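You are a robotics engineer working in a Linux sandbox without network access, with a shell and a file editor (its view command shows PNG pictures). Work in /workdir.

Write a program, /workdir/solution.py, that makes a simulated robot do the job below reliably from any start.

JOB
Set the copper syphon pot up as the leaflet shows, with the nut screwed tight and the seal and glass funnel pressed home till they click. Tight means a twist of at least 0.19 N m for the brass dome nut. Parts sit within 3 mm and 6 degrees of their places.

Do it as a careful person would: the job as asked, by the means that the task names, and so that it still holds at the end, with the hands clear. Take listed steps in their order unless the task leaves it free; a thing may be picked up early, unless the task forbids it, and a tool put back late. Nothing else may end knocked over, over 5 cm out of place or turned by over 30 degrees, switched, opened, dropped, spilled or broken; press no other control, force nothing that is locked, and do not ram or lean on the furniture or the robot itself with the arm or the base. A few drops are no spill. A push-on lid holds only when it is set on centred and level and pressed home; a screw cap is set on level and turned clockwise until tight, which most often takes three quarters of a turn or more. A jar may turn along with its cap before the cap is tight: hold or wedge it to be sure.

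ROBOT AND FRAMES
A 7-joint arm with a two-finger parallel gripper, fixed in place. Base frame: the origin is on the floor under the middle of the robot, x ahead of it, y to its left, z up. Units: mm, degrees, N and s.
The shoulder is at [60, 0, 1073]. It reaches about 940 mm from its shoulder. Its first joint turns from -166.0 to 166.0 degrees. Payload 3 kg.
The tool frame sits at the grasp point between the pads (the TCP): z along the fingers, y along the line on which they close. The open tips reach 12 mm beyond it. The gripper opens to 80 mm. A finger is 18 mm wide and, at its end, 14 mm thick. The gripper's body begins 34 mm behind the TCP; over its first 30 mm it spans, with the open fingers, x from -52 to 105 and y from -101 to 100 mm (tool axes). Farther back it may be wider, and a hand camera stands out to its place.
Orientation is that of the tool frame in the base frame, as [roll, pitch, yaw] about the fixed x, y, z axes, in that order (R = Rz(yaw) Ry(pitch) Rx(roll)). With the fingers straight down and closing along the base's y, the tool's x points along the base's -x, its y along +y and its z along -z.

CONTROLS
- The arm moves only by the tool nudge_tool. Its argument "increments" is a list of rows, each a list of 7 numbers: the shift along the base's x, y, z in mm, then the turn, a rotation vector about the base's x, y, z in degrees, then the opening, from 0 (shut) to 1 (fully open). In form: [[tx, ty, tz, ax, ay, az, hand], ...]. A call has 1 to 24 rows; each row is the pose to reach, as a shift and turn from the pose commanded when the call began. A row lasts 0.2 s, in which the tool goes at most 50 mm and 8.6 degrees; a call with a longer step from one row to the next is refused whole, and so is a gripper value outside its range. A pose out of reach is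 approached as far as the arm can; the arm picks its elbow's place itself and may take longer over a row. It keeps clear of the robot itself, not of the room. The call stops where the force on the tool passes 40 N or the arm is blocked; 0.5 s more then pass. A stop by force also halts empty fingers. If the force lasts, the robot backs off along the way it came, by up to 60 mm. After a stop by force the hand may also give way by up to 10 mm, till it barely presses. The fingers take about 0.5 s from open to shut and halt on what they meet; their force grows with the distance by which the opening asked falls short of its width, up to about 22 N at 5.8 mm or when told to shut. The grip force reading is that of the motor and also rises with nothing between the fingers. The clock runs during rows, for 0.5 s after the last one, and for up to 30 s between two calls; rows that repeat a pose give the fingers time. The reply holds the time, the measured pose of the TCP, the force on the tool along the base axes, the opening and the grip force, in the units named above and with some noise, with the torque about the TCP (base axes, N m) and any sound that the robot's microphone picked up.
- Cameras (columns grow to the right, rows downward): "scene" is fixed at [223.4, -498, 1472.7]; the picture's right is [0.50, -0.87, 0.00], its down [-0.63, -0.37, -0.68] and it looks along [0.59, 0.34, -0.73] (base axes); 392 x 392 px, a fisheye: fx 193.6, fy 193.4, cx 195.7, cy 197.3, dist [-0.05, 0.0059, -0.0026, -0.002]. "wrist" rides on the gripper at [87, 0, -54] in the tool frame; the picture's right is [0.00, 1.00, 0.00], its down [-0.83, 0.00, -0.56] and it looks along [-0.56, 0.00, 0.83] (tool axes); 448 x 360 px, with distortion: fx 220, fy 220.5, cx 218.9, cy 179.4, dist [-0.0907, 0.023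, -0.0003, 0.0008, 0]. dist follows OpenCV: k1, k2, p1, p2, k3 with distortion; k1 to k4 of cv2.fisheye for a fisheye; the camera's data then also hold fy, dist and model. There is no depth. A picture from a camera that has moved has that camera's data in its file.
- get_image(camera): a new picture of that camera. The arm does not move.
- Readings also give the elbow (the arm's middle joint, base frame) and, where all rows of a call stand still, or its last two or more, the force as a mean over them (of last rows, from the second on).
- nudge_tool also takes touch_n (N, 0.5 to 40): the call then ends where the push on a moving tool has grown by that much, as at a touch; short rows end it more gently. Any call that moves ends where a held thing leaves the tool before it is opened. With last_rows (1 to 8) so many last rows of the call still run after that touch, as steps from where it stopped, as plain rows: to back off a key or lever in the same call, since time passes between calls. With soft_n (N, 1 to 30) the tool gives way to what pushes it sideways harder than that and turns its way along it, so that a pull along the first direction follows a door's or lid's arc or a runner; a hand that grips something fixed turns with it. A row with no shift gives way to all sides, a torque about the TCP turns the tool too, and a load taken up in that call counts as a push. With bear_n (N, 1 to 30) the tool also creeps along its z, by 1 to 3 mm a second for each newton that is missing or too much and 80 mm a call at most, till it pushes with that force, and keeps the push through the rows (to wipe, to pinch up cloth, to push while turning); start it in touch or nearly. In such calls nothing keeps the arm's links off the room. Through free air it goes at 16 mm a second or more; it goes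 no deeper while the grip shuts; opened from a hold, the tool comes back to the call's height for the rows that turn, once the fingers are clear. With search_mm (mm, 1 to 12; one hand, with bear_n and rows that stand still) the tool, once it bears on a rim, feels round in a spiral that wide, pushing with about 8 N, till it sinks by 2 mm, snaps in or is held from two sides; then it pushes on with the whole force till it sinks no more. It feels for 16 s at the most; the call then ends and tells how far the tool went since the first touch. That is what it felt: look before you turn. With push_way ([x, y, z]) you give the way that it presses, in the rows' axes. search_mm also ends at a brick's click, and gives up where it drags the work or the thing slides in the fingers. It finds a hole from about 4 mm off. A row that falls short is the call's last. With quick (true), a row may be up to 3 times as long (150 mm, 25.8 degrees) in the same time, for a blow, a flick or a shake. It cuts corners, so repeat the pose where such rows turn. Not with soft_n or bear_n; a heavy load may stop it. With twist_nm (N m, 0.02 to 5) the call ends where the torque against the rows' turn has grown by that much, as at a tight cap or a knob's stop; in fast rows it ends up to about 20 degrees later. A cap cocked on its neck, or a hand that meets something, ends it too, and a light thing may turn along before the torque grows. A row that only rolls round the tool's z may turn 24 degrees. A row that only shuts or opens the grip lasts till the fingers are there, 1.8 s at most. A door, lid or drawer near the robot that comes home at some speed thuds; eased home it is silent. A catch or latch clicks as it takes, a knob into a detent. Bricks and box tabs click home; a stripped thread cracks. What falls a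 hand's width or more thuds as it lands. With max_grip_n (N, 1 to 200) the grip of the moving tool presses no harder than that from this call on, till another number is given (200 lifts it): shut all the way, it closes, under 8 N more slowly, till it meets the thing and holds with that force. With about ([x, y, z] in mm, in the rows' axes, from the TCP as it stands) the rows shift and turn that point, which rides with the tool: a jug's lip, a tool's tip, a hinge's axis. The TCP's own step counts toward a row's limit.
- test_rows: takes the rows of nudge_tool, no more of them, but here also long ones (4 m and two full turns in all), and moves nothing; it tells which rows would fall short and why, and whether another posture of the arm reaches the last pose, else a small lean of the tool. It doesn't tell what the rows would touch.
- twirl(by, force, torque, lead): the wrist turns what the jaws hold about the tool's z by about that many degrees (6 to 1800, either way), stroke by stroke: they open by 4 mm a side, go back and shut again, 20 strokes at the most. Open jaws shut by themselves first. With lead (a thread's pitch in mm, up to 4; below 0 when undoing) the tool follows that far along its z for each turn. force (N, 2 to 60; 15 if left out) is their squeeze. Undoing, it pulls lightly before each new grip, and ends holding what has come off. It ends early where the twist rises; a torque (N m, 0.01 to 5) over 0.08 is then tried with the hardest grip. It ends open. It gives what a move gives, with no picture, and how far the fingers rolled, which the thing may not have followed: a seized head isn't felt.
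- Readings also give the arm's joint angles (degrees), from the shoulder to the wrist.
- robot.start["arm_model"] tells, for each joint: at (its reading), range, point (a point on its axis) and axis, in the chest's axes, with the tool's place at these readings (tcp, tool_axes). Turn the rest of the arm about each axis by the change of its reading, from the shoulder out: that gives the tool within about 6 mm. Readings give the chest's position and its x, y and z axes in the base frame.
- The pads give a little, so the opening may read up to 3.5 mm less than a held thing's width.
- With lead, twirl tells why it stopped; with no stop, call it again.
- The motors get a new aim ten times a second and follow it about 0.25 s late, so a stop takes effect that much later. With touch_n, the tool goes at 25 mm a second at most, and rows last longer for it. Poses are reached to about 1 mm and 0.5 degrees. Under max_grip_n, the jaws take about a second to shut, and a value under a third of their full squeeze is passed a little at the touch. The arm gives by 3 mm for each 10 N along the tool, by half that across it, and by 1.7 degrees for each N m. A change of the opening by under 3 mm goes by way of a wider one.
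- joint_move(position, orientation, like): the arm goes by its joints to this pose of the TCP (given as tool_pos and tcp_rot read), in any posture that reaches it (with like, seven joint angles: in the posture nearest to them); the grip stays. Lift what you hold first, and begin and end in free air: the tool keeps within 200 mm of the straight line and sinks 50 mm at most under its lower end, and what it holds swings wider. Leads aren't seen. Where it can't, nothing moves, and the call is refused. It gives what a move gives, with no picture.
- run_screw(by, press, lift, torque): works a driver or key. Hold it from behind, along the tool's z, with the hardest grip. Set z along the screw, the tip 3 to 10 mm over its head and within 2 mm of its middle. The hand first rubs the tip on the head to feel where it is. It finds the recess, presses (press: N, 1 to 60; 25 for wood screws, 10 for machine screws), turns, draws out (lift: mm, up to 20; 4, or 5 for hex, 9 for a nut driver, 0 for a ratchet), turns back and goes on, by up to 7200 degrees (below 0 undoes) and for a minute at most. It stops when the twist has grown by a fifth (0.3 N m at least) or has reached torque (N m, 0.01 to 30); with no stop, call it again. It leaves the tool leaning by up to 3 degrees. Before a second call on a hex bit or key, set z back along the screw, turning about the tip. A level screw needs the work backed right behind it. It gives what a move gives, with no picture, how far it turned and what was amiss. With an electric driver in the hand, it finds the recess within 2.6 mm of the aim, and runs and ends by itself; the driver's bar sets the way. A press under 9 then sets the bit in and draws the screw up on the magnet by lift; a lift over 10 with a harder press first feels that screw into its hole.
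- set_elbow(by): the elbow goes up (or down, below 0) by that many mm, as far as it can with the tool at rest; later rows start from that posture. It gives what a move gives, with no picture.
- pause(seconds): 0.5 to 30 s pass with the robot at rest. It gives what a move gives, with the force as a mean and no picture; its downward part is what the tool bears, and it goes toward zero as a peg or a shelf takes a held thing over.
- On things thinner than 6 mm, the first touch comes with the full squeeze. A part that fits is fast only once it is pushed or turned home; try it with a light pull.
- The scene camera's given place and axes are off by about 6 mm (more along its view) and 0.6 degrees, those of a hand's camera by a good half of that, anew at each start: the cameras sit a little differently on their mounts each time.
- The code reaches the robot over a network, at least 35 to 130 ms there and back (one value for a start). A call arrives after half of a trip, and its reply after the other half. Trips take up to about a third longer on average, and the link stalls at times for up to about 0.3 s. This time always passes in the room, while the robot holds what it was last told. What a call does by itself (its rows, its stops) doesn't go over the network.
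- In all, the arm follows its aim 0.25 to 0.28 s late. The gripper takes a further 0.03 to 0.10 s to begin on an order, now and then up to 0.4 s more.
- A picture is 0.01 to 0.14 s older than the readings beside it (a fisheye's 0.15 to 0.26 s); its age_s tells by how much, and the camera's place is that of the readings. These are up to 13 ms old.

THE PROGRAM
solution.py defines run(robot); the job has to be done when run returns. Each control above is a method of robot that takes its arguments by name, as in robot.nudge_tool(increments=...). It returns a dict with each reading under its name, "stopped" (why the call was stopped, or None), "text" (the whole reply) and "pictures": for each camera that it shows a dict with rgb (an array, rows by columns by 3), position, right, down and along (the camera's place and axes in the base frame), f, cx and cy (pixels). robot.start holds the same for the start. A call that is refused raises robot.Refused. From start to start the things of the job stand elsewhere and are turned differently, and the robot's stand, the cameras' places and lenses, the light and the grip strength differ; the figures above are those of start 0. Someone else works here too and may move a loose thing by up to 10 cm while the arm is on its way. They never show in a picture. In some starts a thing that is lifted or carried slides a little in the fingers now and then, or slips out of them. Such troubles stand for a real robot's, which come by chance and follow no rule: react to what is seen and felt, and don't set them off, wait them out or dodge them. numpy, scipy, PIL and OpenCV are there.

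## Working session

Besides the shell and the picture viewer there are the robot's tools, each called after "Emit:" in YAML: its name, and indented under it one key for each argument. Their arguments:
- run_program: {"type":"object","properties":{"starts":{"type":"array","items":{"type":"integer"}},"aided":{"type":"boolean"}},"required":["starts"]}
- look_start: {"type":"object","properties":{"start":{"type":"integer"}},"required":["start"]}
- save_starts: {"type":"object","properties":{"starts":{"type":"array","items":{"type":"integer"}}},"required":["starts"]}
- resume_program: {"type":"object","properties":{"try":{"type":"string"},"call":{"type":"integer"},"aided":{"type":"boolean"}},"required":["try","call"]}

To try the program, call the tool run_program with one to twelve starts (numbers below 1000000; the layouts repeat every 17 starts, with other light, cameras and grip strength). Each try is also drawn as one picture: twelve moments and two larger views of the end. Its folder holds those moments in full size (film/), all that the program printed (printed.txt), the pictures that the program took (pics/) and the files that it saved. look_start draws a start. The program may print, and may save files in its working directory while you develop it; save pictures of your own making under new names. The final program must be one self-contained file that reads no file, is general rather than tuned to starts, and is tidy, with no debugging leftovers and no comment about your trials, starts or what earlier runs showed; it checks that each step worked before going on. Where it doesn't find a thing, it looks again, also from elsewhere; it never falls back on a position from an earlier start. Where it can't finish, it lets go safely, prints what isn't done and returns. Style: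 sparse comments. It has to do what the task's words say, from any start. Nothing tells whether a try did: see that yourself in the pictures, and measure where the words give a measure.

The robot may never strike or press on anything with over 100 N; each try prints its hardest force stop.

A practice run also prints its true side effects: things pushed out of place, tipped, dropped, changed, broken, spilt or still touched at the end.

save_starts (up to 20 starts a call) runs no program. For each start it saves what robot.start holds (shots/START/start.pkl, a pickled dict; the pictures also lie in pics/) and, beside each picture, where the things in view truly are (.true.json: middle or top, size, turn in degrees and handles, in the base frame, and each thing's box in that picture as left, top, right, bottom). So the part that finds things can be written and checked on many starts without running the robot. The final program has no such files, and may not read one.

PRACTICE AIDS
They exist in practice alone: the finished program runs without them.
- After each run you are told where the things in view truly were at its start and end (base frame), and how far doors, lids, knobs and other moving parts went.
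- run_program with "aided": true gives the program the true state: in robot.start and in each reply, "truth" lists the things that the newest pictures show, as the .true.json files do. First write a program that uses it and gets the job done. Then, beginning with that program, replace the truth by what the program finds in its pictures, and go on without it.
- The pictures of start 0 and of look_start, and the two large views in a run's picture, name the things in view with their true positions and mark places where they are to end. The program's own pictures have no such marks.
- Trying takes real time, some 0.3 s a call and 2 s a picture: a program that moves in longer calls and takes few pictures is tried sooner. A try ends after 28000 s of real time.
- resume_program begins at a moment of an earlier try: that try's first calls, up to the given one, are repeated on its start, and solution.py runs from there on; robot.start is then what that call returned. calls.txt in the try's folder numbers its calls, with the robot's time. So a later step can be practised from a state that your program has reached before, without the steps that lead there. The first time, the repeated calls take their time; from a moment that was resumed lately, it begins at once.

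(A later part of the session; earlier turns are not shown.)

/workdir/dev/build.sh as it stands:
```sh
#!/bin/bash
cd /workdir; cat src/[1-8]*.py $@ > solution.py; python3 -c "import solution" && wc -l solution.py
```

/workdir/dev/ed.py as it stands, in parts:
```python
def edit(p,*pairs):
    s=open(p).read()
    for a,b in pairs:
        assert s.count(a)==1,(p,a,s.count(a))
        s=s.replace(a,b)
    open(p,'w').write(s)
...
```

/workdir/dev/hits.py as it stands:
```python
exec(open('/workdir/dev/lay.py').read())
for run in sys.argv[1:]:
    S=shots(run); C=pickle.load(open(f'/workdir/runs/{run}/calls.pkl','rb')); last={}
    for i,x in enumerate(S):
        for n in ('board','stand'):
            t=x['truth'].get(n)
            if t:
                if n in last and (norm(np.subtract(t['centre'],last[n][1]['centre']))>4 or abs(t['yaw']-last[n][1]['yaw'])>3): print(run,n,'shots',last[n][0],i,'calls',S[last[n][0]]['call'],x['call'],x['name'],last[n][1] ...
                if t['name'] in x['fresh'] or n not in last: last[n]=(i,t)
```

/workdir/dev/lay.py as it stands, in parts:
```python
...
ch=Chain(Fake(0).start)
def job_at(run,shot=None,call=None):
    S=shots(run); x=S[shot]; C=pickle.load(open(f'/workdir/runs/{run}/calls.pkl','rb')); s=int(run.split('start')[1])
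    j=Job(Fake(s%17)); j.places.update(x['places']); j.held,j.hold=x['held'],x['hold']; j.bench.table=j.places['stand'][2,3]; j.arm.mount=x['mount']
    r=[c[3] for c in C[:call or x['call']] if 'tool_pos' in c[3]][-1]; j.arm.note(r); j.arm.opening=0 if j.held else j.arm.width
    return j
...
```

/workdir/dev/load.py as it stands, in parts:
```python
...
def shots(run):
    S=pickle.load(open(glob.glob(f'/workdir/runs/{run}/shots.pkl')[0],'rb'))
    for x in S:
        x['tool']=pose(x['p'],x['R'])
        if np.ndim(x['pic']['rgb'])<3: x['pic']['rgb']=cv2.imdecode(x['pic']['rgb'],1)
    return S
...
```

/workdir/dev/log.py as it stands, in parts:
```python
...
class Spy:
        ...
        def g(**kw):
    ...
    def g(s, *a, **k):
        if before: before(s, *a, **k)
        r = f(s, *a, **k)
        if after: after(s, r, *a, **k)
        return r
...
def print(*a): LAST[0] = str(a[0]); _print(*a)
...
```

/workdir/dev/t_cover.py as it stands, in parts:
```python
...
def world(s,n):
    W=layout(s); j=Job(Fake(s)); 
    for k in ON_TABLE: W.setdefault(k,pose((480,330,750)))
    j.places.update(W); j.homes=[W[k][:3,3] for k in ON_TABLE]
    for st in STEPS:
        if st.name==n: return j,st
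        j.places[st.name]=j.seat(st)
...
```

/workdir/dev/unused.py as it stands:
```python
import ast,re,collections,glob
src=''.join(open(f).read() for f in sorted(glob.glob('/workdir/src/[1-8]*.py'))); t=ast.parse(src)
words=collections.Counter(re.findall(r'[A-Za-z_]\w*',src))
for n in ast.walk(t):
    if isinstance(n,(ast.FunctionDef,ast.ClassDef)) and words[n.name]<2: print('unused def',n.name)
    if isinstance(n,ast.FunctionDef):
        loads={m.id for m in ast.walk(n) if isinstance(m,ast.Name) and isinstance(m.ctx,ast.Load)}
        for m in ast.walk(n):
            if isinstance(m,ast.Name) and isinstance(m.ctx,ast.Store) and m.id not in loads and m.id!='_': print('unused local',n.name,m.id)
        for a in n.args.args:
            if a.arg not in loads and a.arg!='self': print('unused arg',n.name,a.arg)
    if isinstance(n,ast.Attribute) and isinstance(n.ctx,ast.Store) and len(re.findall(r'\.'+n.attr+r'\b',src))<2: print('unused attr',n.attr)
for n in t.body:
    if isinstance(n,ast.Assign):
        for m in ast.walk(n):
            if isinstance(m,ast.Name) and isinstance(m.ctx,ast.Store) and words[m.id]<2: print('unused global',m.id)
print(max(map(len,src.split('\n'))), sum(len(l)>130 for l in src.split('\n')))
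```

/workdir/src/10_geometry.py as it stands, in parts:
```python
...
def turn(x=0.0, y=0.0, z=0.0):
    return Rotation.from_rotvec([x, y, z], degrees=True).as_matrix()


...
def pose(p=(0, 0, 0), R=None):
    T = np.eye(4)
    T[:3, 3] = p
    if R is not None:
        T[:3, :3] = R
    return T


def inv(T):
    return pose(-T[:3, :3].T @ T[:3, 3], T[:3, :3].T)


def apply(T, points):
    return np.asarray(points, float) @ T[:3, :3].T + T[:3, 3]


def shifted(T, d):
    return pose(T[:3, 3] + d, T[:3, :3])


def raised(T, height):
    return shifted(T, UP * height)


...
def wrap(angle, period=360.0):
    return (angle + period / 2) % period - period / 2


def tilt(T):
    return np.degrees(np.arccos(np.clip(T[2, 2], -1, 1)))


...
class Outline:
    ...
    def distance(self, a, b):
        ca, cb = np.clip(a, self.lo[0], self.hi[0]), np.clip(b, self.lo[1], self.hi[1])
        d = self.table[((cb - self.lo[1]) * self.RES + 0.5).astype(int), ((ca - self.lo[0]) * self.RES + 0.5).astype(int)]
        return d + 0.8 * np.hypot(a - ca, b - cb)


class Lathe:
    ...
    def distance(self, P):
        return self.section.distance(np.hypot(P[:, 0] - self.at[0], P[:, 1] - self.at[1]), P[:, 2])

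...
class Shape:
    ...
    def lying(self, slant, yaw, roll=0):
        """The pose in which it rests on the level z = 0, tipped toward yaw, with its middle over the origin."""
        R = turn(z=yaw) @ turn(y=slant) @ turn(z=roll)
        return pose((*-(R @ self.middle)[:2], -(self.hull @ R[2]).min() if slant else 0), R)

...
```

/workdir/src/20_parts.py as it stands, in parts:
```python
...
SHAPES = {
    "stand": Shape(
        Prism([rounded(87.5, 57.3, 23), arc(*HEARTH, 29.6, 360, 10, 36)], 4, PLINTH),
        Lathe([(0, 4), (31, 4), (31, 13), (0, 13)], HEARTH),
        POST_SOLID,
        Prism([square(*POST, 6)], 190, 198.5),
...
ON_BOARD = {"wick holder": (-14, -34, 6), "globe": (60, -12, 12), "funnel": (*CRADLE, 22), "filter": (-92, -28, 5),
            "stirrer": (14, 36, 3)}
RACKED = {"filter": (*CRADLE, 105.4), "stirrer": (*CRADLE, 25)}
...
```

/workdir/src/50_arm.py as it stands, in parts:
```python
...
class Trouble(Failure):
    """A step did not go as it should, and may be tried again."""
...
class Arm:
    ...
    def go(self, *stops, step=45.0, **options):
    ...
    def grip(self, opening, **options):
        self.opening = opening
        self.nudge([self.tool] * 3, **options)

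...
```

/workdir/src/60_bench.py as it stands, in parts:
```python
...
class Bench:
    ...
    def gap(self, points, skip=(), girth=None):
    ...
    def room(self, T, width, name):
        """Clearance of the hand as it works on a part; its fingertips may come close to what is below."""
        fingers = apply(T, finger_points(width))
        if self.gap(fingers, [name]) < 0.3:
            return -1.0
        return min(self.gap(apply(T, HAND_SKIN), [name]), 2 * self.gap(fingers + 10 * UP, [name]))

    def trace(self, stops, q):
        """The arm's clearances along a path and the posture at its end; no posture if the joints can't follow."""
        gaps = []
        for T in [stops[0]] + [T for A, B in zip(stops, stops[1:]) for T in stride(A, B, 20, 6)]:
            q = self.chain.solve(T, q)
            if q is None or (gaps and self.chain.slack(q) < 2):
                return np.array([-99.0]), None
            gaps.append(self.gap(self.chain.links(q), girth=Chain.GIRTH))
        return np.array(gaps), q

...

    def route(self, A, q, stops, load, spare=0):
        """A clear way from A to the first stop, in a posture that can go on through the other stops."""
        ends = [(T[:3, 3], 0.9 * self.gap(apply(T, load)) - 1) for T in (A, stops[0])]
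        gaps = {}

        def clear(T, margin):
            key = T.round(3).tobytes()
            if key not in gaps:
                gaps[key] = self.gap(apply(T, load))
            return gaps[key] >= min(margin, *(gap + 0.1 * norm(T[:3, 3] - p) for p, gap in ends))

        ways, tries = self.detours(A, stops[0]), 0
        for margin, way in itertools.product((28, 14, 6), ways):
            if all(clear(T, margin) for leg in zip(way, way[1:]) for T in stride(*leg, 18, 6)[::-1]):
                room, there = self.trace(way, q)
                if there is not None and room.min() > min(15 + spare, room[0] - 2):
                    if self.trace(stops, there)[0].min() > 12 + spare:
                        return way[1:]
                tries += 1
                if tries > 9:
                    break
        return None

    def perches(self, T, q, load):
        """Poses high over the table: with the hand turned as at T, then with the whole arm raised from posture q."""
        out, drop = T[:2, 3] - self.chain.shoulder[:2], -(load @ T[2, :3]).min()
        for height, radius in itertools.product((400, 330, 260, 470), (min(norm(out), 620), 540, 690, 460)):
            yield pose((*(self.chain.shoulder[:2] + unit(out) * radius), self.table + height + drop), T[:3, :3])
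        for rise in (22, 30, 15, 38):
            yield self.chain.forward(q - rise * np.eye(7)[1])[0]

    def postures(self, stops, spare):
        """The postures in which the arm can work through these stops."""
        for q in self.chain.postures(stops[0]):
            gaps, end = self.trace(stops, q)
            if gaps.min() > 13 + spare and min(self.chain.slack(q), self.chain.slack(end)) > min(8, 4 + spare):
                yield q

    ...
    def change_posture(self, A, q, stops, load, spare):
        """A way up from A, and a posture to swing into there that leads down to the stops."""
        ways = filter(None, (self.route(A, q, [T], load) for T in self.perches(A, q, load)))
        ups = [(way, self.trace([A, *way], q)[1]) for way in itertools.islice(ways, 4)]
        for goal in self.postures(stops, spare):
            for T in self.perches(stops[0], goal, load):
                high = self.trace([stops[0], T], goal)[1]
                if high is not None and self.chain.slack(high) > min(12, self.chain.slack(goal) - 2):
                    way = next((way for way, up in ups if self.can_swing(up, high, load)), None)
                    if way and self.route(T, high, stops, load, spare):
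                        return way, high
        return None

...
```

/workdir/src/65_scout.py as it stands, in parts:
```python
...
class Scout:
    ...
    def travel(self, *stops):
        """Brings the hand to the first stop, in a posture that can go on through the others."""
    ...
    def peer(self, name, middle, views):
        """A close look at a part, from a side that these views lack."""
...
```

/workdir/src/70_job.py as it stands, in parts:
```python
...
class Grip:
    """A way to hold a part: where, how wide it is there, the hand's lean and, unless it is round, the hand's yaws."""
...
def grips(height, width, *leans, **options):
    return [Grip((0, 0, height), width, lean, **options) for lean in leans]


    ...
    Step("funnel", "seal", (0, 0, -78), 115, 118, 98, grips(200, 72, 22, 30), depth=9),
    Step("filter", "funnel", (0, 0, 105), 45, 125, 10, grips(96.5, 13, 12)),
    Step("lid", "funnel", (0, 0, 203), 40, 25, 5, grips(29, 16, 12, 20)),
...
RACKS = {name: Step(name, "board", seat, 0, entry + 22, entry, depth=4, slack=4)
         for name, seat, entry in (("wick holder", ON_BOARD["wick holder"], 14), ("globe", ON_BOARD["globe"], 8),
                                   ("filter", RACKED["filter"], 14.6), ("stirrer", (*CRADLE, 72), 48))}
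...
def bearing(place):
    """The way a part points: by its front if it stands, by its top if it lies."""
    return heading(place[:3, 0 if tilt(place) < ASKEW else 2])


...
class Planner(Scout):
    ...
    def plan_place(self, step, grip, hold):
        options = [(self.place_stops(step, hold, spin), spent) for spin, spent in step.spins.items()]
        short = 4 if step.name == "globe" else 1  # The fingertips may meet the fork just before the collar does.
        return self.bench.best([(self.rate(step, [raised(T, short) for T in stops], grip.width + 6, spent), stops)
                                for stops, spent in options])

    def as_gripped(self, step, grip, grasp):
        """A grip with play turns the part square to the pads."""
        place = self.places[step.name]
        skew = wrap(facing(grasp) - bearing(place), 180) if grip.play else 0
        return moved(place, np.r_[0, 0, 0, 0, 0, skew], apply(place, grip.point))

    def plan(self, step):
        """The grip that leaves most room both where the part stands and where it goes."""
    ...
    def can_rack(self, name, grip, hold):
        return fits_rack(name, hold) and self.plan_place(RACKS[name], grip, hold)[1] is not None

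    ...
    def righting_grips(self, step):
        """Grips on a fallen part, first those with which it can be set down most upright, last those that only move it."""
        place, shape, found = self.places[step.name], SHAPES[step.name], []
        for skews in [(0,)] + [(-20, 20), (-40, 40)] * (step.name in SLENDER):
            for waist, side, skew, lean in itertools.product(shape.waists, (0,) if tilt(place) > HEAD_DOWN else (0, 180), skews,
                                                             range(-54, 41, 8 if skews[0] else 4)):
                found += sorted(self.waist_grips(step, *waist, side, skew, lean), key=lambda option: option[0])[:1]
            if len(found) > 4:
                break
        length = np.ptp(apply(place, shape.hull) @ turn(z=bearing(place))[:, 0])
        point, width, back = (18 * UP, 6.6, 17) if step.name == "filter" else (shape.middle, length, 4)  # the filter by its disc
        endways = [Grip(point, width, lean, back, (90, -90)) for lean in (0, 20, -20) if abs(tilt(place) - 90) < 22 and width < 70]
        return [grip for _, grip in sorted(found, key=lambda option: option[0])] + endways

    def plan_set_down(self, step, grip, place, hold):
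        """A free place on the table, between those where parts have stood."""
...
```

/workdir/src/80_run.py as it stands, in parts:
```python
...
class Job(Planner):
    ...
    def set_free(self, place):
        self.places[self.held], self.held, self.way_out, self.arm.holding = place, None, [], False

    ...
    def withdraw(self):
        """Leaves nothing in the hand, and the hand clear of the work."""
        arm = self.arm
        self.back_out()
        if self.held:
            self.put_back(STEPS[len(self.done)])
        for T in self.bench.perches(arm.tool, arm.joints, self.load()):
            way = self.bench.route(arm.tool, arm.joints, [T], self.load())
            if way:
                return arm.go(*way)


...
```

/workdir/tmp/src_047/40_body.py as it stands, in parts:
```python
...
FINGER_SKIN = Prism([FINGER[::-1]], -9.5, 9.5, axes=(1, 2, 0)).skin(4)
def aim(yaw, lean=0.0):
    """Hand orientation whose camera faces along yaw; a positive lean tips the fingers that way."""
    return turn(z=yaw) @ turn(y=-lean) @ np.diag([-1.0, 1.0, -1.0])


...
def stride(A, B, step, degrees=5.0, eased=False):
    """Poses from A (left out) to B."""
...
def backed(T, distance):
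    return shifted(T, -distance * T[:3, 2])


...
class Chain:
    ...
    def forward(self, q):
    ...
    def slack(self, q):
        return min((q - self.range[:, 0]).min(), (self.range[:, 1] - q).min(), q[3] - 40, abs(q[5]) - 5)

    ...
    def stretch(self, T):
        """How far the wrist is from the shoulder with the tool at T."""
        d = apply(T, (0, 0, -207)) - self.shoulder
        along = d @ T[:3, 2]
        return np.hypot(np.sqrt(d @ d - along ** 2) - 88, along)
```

```bash
cd /workdir && cat > tmp/a.py <<'E'
exec(open('/workdir/dev/lay.py').read())
for run,call in (('050_start144',392),):
    S=shots(run); i=[k for k,x in enumerate(S) if x['call']<=call][-1]
    j=job_at(run,i,call)
    b,load,A,q=j.bench,j.load(),j.arm.tool,j.arm.joints
    T=list(b.perches(A,q,load))[16]
    print([round(b.gap(apply(X,load)),1) for X in [A]+stride(A,T,18,6)], b.trace([A,T],q))
    print(apply(inv(j.places['stand']),A[:3,3]))
    for X in [A]+stride(A,T,18,6)[:8]:
        P=apply(X,load); print(X[2,3].round(),{n:round(SHAPES[n].distance(apply(inv(p),P)).min()) for n,p in j.places.items() if SHAPES[n].distance(apply(inv(p),P)).min()<30})
E
python3 tmp/a.py | head -44
```

```text
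[np.float64(6.5), np.float64(3.1), np.float64(3.8), np.float64(5.1), np.float64(8.5), np.float64(12.4), np.float64(15.4), np.float64(18.4), np.float64(27.2), np.float64(36.4), np.float64(36.9), np.float64(39.2), np.float64(42.5), np.float64(46.4), np.float64(50.9), np.float64(55.7), 60.0, 60.0] (array([39.34, 49.26, 60.  , 57.26, 57.94, 60.  , 60.  , 60.  , 60.  , 60.  , 60.  , 60.  , 60.  , 60.  , 60.  , 60.  ]), array([  78.71,   48.3 ,  -44.01,   53.57,   44.82,   75.48, -170.84]))
[-155.17   56.14   80.1 ]
830.0 {'stand': 7, 'board': 6, 'stirrer': 14, 'fork arm': 7, 'nut': 13}
847.0 {'stand': 4, 'board': 13, 'stirrer': 19, 'fork arm': 3, 'nut': 6}
864.0 {'stand': 7, 'board': 27, 'stirrer': 21, 'fork arm': 4, 'nut': 4}
881.0 {'stand': 10, 'fork arm': 7, 'nut': 5}
898.0 {'stand': 14, 'fork arm': 11, 'nut': 8}
914.0 {'stand': 16, 'fork arm': 14, 'nut': 12}
931.0 {'stand': 23, 'fork arm': 17, 'nut': 15}
948.0 {'stand': 30, 'fork arm': 28, 'nut': 18}
965.0 {'nut': 27}
```

```bash
cd /workdir && cat > /tmp/e.py <<'E'
exec(open('dev/ed.py').read())
edit('src/40_body.py',('abs(q[5]) - 5','q[5] - 5'))
edit('src/60_bench.py',
('''        gaps = []
        for T in [stops[0]]''','''        gaps, least = [], min(2, self.chain.slack(q) - 1)
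        for T in [stops[0]]'''),
('self.chain.slack(q) < 2)','self.chain.slack(q) < least)'),
('def route(self, A, q, stops, load, spare=0):','def route(self, A, q, stops, load, spare=0, margins=(28, 14, 6)):'),
('itertools.product((28, 14, 6), ways)','itertools.product(margins, ways)'),
('''    def postures(self, stops, spare):''','''    def ways_up(self, A, q, load):
        return filter(None, (self.route(A, q, [T], load, margins=margins)
                             for margins in ((28, 14, 6), (2.5,)) for T in self.perches(A, q, load)))

    def postures(self, stops, spare):'''),
('''        ways = filter(None, (self.route(A, q, [T], load) for T in self.perches(A, q, load)))
        ups = [(way, self.trace([A, *way], q)[1]) for way in itertools.islice(ways, 4)]
''','''        ups = [(way, self.trace([A, *way], q)[1]) for way in itertools.islice(self.ways_up(A, q, load), 4)]
'''))
edit('src/80_run.py',
('''        for T in self.bench.perches(arm.tool, arm.joints, self.load()):
            way = self.bench.route(arm.tool, arm.joints, [T], self.load())
            if way:
                return arm.go(*way)
''','''        arm.go(*next(self.bench.ways_up(arm.tool, arm.joints, self.load()), [arm.tool]))
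'''))
edit('src/70_job.py',('grips(96.5, 13, 12)','grips(96.5, 13, 12, 20, 28, 35)'),
('''        endways = [Grip(point, width, lean, back, (90, -90)) for lean in (0, 20, -20) if abs(tilt(place) - 90) < 22 and width < 70]
''','''        endways = [Grip(point, width, lean, back, (90, -90))
                   for lean in (0, 20, -20) if abs(tilt(place) - 90) < 22 and width < 70]
'''))
E
python3 /tmp/e.py; cat > dev/t_rack.py <<'E'
exec(open('/workdir/dev/t_cover.py').read().split("if __name__")[0])
n=sys.argv[1]
for s in range(17):
    j,st=world(s,n); out=[]
    for seat in (ON_BOARD[n],RACKED[n]):
      for spin in ([0] if n=='filter' or seat==ON_BOARD[n] else [0,45,90,135]):
        j.places[n]=j.places['board']@pose(seat,turn(z=spin)); m,g,stops=j.plan(st)
        out.append('none' if g is None else f"{m:.0f} l{g.lean}{'' if g in st.grips else ' MOVE'}")
    print(s,n,out,flush=True)
E
python3 dev/t_rack.py filter > tmp/a.txt & timeout 500 python3 dev/t_rack.py stirrer > tmp/b.txt; wait; paste tmp/a.txt tmp/b.txt
```

```text
0 filter ['15 l12', '14 l20']	0 stirrer ['11 l46', '11 l46', '11 l46', '11 l46', '11 l46']
1 filter ['15 l12', '15 l12']	1 stirrer ['11 l46', '11 l46', '11 l46', '11 l46', '11 l46']
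2 filter ['15 l12', '15 l12']	2 stirrer ['11 l46', '11 l46', '11 l46', '11 l46', '11 l46']
3 filter ['15 l12', '14 l20']	3 stirrer ['11 l46', '11 l46', '11 l46', '11 l46', '11 l46']
4 filter ['15 l12', '15 l12']	4 stirrer ['11 l46', '11 l46', '11 l46', '11 l46', '11 l46']
5 filter ['15 l12', '14 l20']	5 stirrer ['11 l46', '11 l46', '11 l46', '11 l46', '11 l46']
6 filter ['15 l12', '15 l12']	6 stirrer ['11 l46', '11 l46', '11 l46', '11 l46', '11 l46']
7 filter ['15 l12', '15 l12']	7 stirrer ['11 l46', '11 l46', '11 l46', '11 l46', '11 l46']
8 filter ['15 l12', '14 l20']	8 stirrer ['11 l46', '11 l46', '11 l46', '11 l46', '11 l46']
9 filter ['15 l12', '14 l20']	9 stirrer ['11 l46', '11 l46', '11 l46', '11 l46', '11 l46']
10 filter ['15 l12', '15 l12']	10 stirrer ['9 l46', '11 l46', '11 l46', '11 l46', '11 l46']
11 filter ['15 l12', '15 l12']	11 stirrer ['11 l46', '11 l46', '11 l46', '11 l46', '11 l46']
12 filter ['15 l12', '15 l12']	12 stirrer ['11 l46', '11 l46', '11 l46', '11 l46', '11 l46']
13 filter ['15 l12', '15 l12']	13 stirrer ['11 l46', '11 l46', '11 l46', '11 l46', '11 l46']
14 filter ['15 l12', '15 l12']	14 stirrer ['11 l46', '11 l46', '11 l46', '11 l46', '11 l46']
15 filter ['15 l12', '14 l20']	15 stirrer ['11 l46', '11 l46', '11 l46', '11 l46', '11 l46']
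16 filter ['15 l12', '15 l12']	16 stirrer ['11 l46', '11 l46', '11 l46', '11 l46', '11 l46']
```

```bash
cd /workdir && python3 dev/hits.py $(ls runs | grep ^050) | cut -c1-170; cat > dev/t_chain.py <<'E'
exec(open('/workdir/dev/t_cover.py').read().split("if __name__")[0])
def go(a,*stops,**k):
    q=B[0].trace([a.tool,*stops],a.joints)[1]
    if q is None: raise Trouble('joints')
    a.tool,a.joints=stops[-1],q
def swing(a,q): a.joints,a.tool=q,ch.forward(q)[0]
Arm.go,Arm.swing,Arm.look=go,swing,lambda a:type('V',(),dict(tool=a.tool)); B=[0]
def pick(j,st):
    _,j.grip,stops=j.plan(st)
    if stops is None: raise Trouble('no grip')
    j.arm.opening=j.arm.width=j.grip.wide; j.travel(*stops); j.arm.go(*stops[1:]); j.arm.opening=j.arm.width=j.grip.width
    j.origin=j.as_gripped(st,j.grip,stops[1]); j.hold=inv(stops[1])@j.origin; j.held=st.name; del j.places[st.name]
n=sys.argv[1]; rng=np.random.default_rng(int(sys.argv[3]))
for k in range(int(sys.argv[2])):
    j,st=world(k%17,n); B[0]=j.bench; sh=SHAPES[n]; a=j.places[n][:3,3]; b=j.seat(st)[:3,3]
    while True:
        c=a+(b-a)*rng.uniform(0,.6)+rng.normal(0,45,3); c[2]=750+20*(abs(apply(inv(j.places['board']),c)[:2])<(115,56)).all()
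        T=shifted(sh.lying({'filter':99,'stirrer':90,'wick holder':72,'globe':100}[n],int(rng.integers(360))),c)
        if j.bench.gap(apply(raised(T,1),sh.skin),[n])>0.3: break
    if len(sys.argv)>4 and str(k) not in sys.argv[4:]: continue
    j.places[n]=T; log=[]; t=time.time(); j.arm.go(raised(j.arm.tool,150))
    try:
        log.append('peer'); v=[j.peer(n,c,[])]; j.peer(n,c,v)
        for _ in range(4):
            log.append('pick'); pick(j,st)
            if j.grip in st.grips: log.append('place'); j.travel(*j.plan_place(st,j.grip,j.hold)[1]); log.append('OK'); break
            rack=j.can_rack(n,j.grip,j.hold); log.append('rack' if rack else 'move')
            stops=(j.plan_place(RACKS[n],j.grip,j.hold) if rack else j.plan_set_down(st,j.grip,j.origin,j.hold))[1]
            j.travel(*stops); j.arm.go(*stops[1:]); P=stops[1]@j.hold
            if rack and n in RACKED: P[2,3]=750+RACKED[n][2]
            j.set_free(P)
    except Trouble as e: log.append('!! '+str(e))
    print(k,n,apply(inv(j.places['board']),c).round(),*log,f'{time.time()-t:.0f}s',flush=True)
E
timeout 420 python3 dev/t_chain.py filter 30 1 > tmp/a.txt 2>&1 & (timeout 220 python3 dev/t_chain.py stirrer 16 1; timeout 200 python3 dev/t_chain.py "wick holder" 16 1) > tmp/b.txt 2>&1; wait; cat tmp/a.txt tmp/b.txt | sed 's/peer pick//; s/pick place//'
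```

```text
0 filter [ 26. -48.  20.]  rack  OK 13s
1 filter [-39. -46.  20.]  move pick rack  OK 21s
2 filter [-97.  -7.  20.]  rack  OK 7s
3 filter [ -4. -31.  20.]  rack  OK 9s
4 filter [-69. -52.  20.]  rack  OK 9s
5 filter [  26. -242.    0.]  rack  OK 11s
6 filter [-29. -16.  20.]  rack  OK 8s
7 filter [140.  22.   0.]  rack  OK 22s
8 filter [-55. -97.   0.]  rack  OK 10s
9 filter [  25. -132.    0.]  rack  OK 19s
10 filter [ 35. -18.  20.]  move pick rack  OK 28s
11 filter [-40. -34.  20.]  rack  OK 9s
12 filter [ 72. -16.  20.]  rack  OK 38s
13 filter [22.  0. 20.]  move pick rack  OK 24s
14 filter [ 86. -45.  20.]  rack  OK 27s
15 filter [  34. -167.    0.]  rack  OK 13s
16 filter [-69. -12.  20.]  rack  OK 48s
17 filter [-48. -44.  20.]  rack  OK 7s
18 filter [-77. -37.  20.]  rack  OK 8s
19 filter [ -2. -48.  20.]  move pick rack  OK 23s
20 filter [  48. -110.    0.]  rack  OK 9s
21 filter [  23. -125.    0.]  rack  OK 17s
22 filter [ 37. -37.  20.]  rack  OK 29s
0 stirrer [44. -3. 20.]  !! no grip 33s
1 stirrer [ 9. 56. 20.]  !! no grip 4s
2 stirrer [91. 23. 20.]  rack  OK 19s
3 stirrer [42. 12. 20.]  rack  OK 11s
4 stirrer [60.  9. 20.]  rack  OK 11s
5 stirrer [219.   9.   0.]  !! no grip 7s
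6 stirrer [ 61. -24.  20.]  rack  OK 21s
7 stirrer [63. 31. 20.]  rack  OK 7s
8 stirrer [103.  31.  20.]  rack  OK 18s
9 stirrer [140. -98.   0.]  move pick rack  OK 31s
10 stirrer [23. 49. 20.]  rack  OK 38s
11 stirrer [57. 20. 20.]  rack  OK 10s
0 wick holder [-20. -14.  20.]  !! no grip 1s
1 wick holder [  7. -53.  20.]  !! no grip 5s
2 wick holder [  74. -224.    0.]  move pick move  OK 12s
3 wick holder [180.  -7.   0.]  !! no grip 3s
4 wick holder [-24. -99.   0.]  move  OK 27s
5 wick holder [  91. -125.    0.]  move pick move  OK 24s
6 wick holder [ 97. -49.  20.]  !! no grip 3s
7 wick holder [-62. -34.  20.]  !! no grip 3s
8 wick holder [ -2. -27.  20.]  !! no grip 2s
9 wick holder [ 21. -52.  20.]  !! no grip 4s
10 wick holder [ -1. -35.  20.]  !! no grip 5s
11 wick holder [ 71. -83.   0.]  !! no grip 3s
12 wick holder [ 39. -69.   0.]  !! no grip 2s
13 wick holder [143. -42.   0.]  !! no grip 2s
14 wick holder [109.  13.  20.]  !! no grip 2s
15 wick holder [ 104. -107.    0.]  !! no grip 6s
```

```bash
cd /workdir && cat > tmp/a.py <<'E'
exec(open('/workdir/dev/t_cover.py').read().split("if __name__")[0])
n='wick holder'; rng=np.random.default_rng(1)
for k in range(16):
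    j,st=world(k%17,n); sh=SHAPES[n]; a=j.places[n][:3,3]; b=j.seat(st)[:3,3]
    while True:
        c=a+(b-a)*rng.uniform(0,.6)+rng.normal(0,45,3); c[2]=750+20*(abs(apply(inv(j.places['board']),c)[:2])<(115,56)).all()
        T=shifted(sh.lying(72,int(rng.integers(360))),c)
        if j.bench.gap(apply(raised(T,1),sh.skin),[n])>0.3: break
    j.places[n]=T; p=apply(T,(0,0,19)); out={}
    for sk in range(0,360,10):
        for lean in range(-60,61,10):
            R=aim(bearing(T)+sk,lean); back=max(0,(c[2]+.9-p[2]-(FINGER_SKIN@R[2]).min())/-R[2,2]); G=backed(pose(p,R),back)
            if back<9 and ch.stretch(G)<712 and j.bench.room(G,36,n)>1.5: out.setdefault(int(wrap(sk,180)),[]).append(lean)
    print(k,apply(inv(j.places['board']),c).round(),{a:len(v) for a,v in sorted(out.items())},flush=True)
E
python3 tmp/a.py; grep -l "wick holder: it slipped" runs/*/printed.txt; for f in runs/047*/printed.txt; do echo $f $(grep "wick holder" $f | cut -c1-70 | tr '\n' '|'); done; cat runs/0[2-5]*/printed.txt | grep "slipped out" | sort | uniq -c; ls runs | grep -c "^0[2-5]"
```

```text
0 [-20. -14.  20.] {}
1 [  7. -53.  20.] {40: 1, 50: 3}
2 [  74. -224.    0.] {-90: 16, -80: 16, -70: 15, -60: 9, 40: 1, 50: 15, 60: 15, 70: 15, 80: 16}
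3 [180.  -7.   0.] {-30: 1}
4 [-24. -99.   0.] {-70: 1, -60: 5, -50: 6, -40: 7, -30: 8, -20: 8, -10: 7, 0: 5, 10: 1}
5 [  91. -125.    0.] {-90: 5, -80: 1, -50: 1, -40: 2, -30: 2, -20: 3, -10: 3, 0: 2, 10: 1, 60: 1, 70: 4, 80: 7}
6 [ 97. -49.  20.] {}
7 [-62. -34.  20.] {}
8 [ -2. -27.  20.] {}
9 [ 21. -52.  20.] {20: 4, 30: 2}
10 [ -1. -35.  20.] {20: 2}
11 [ 71. -83.   0.] {}
12 [ 39. -69.   0.] {}
13 [143. -42.   0.] {-50: 1}
14 [109.  13.  20.] {}
15 [ 104. -107.    0.] {-70: 2, -60: 2, -50: 1, -40: 1, -20: 2, -10: 1, 50: 2, 60: 4, 70: 2}
runs/047_start120/printed.txt wick holder: dropped|## wick holder ok [548.0, 480.0, 806.0] tilt 0 yaw -60.0|
runs/047_start121/printed.txt wick holder: dropped|## wick holder ok [548.0, 478.0, 806.0] tilt 0 yaw 10.0|
runs/047_start122/printed.txt wick holder: dropped|## wick holder ok [548.0, 480.0, 806.0] tilt 0 yaw -29.0|
runs/047_start123/printed.txt wick holder: dropped|## wick holder ok [547.0, 481.0, 806.0] tilt 0 yaw -11.0|
runs/047_start124/printed.txt wick holder: dropped|wick holder: there is no room to take hold|wick holder: there is no room to take hold|wick holder: there is no room to take hold|wick holder: there is no room to take hold|wick holder: there is no room to take hold|## wick holder FAILED [297.0, 655.0, 762.0] tilt 74 yaw 117.0|
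runs/047_start125/printed.txt wick holder: dropped|## wick holder ok [548.0, 480.0, 806.0] tilt 0 yaw -41.0|
runs/047_start126/printed.txt wick holder: dropped|## wick holder ok [549.0, 481.0, 806.0] tilt 0 yaw -23.0|
runs/047_start127/printed.txt wick holder: dropped|## wick holder ok [549.0, 479.0, 806.0] tilt 0 yaw -22.0|
      6 burner: it slipped out of the fingers
      1 filter: it slipped out of the fingers
      9 fork arm: it slipped out of the fingers
      2 funnel: it slipped out of the fingers
      5 globe: it slipped out of the fingers
      6 lid: it slipped out of the fingers
      1 nut: FAILED it slipped out of the fingers [431.0, 392.0, 761.0] tilt 0
      7 nut: it slipped out of the fingers
      4 snuffer: it slipped out of the fingers
      3 stirrer: it slipped out of the fingers
      3 windscreen: it slipped out of the fingers
179
```

```bash
cd /workdir && dev/build.sh && cp solution.py tmp/final_051.py && rm -rf tmp/src_051 && cp -r src tmp/src_051 && python3 dev/unused.py; awk 'length>130' solution.py
```

```text
1822 solution.py
unused def run
130 0
```

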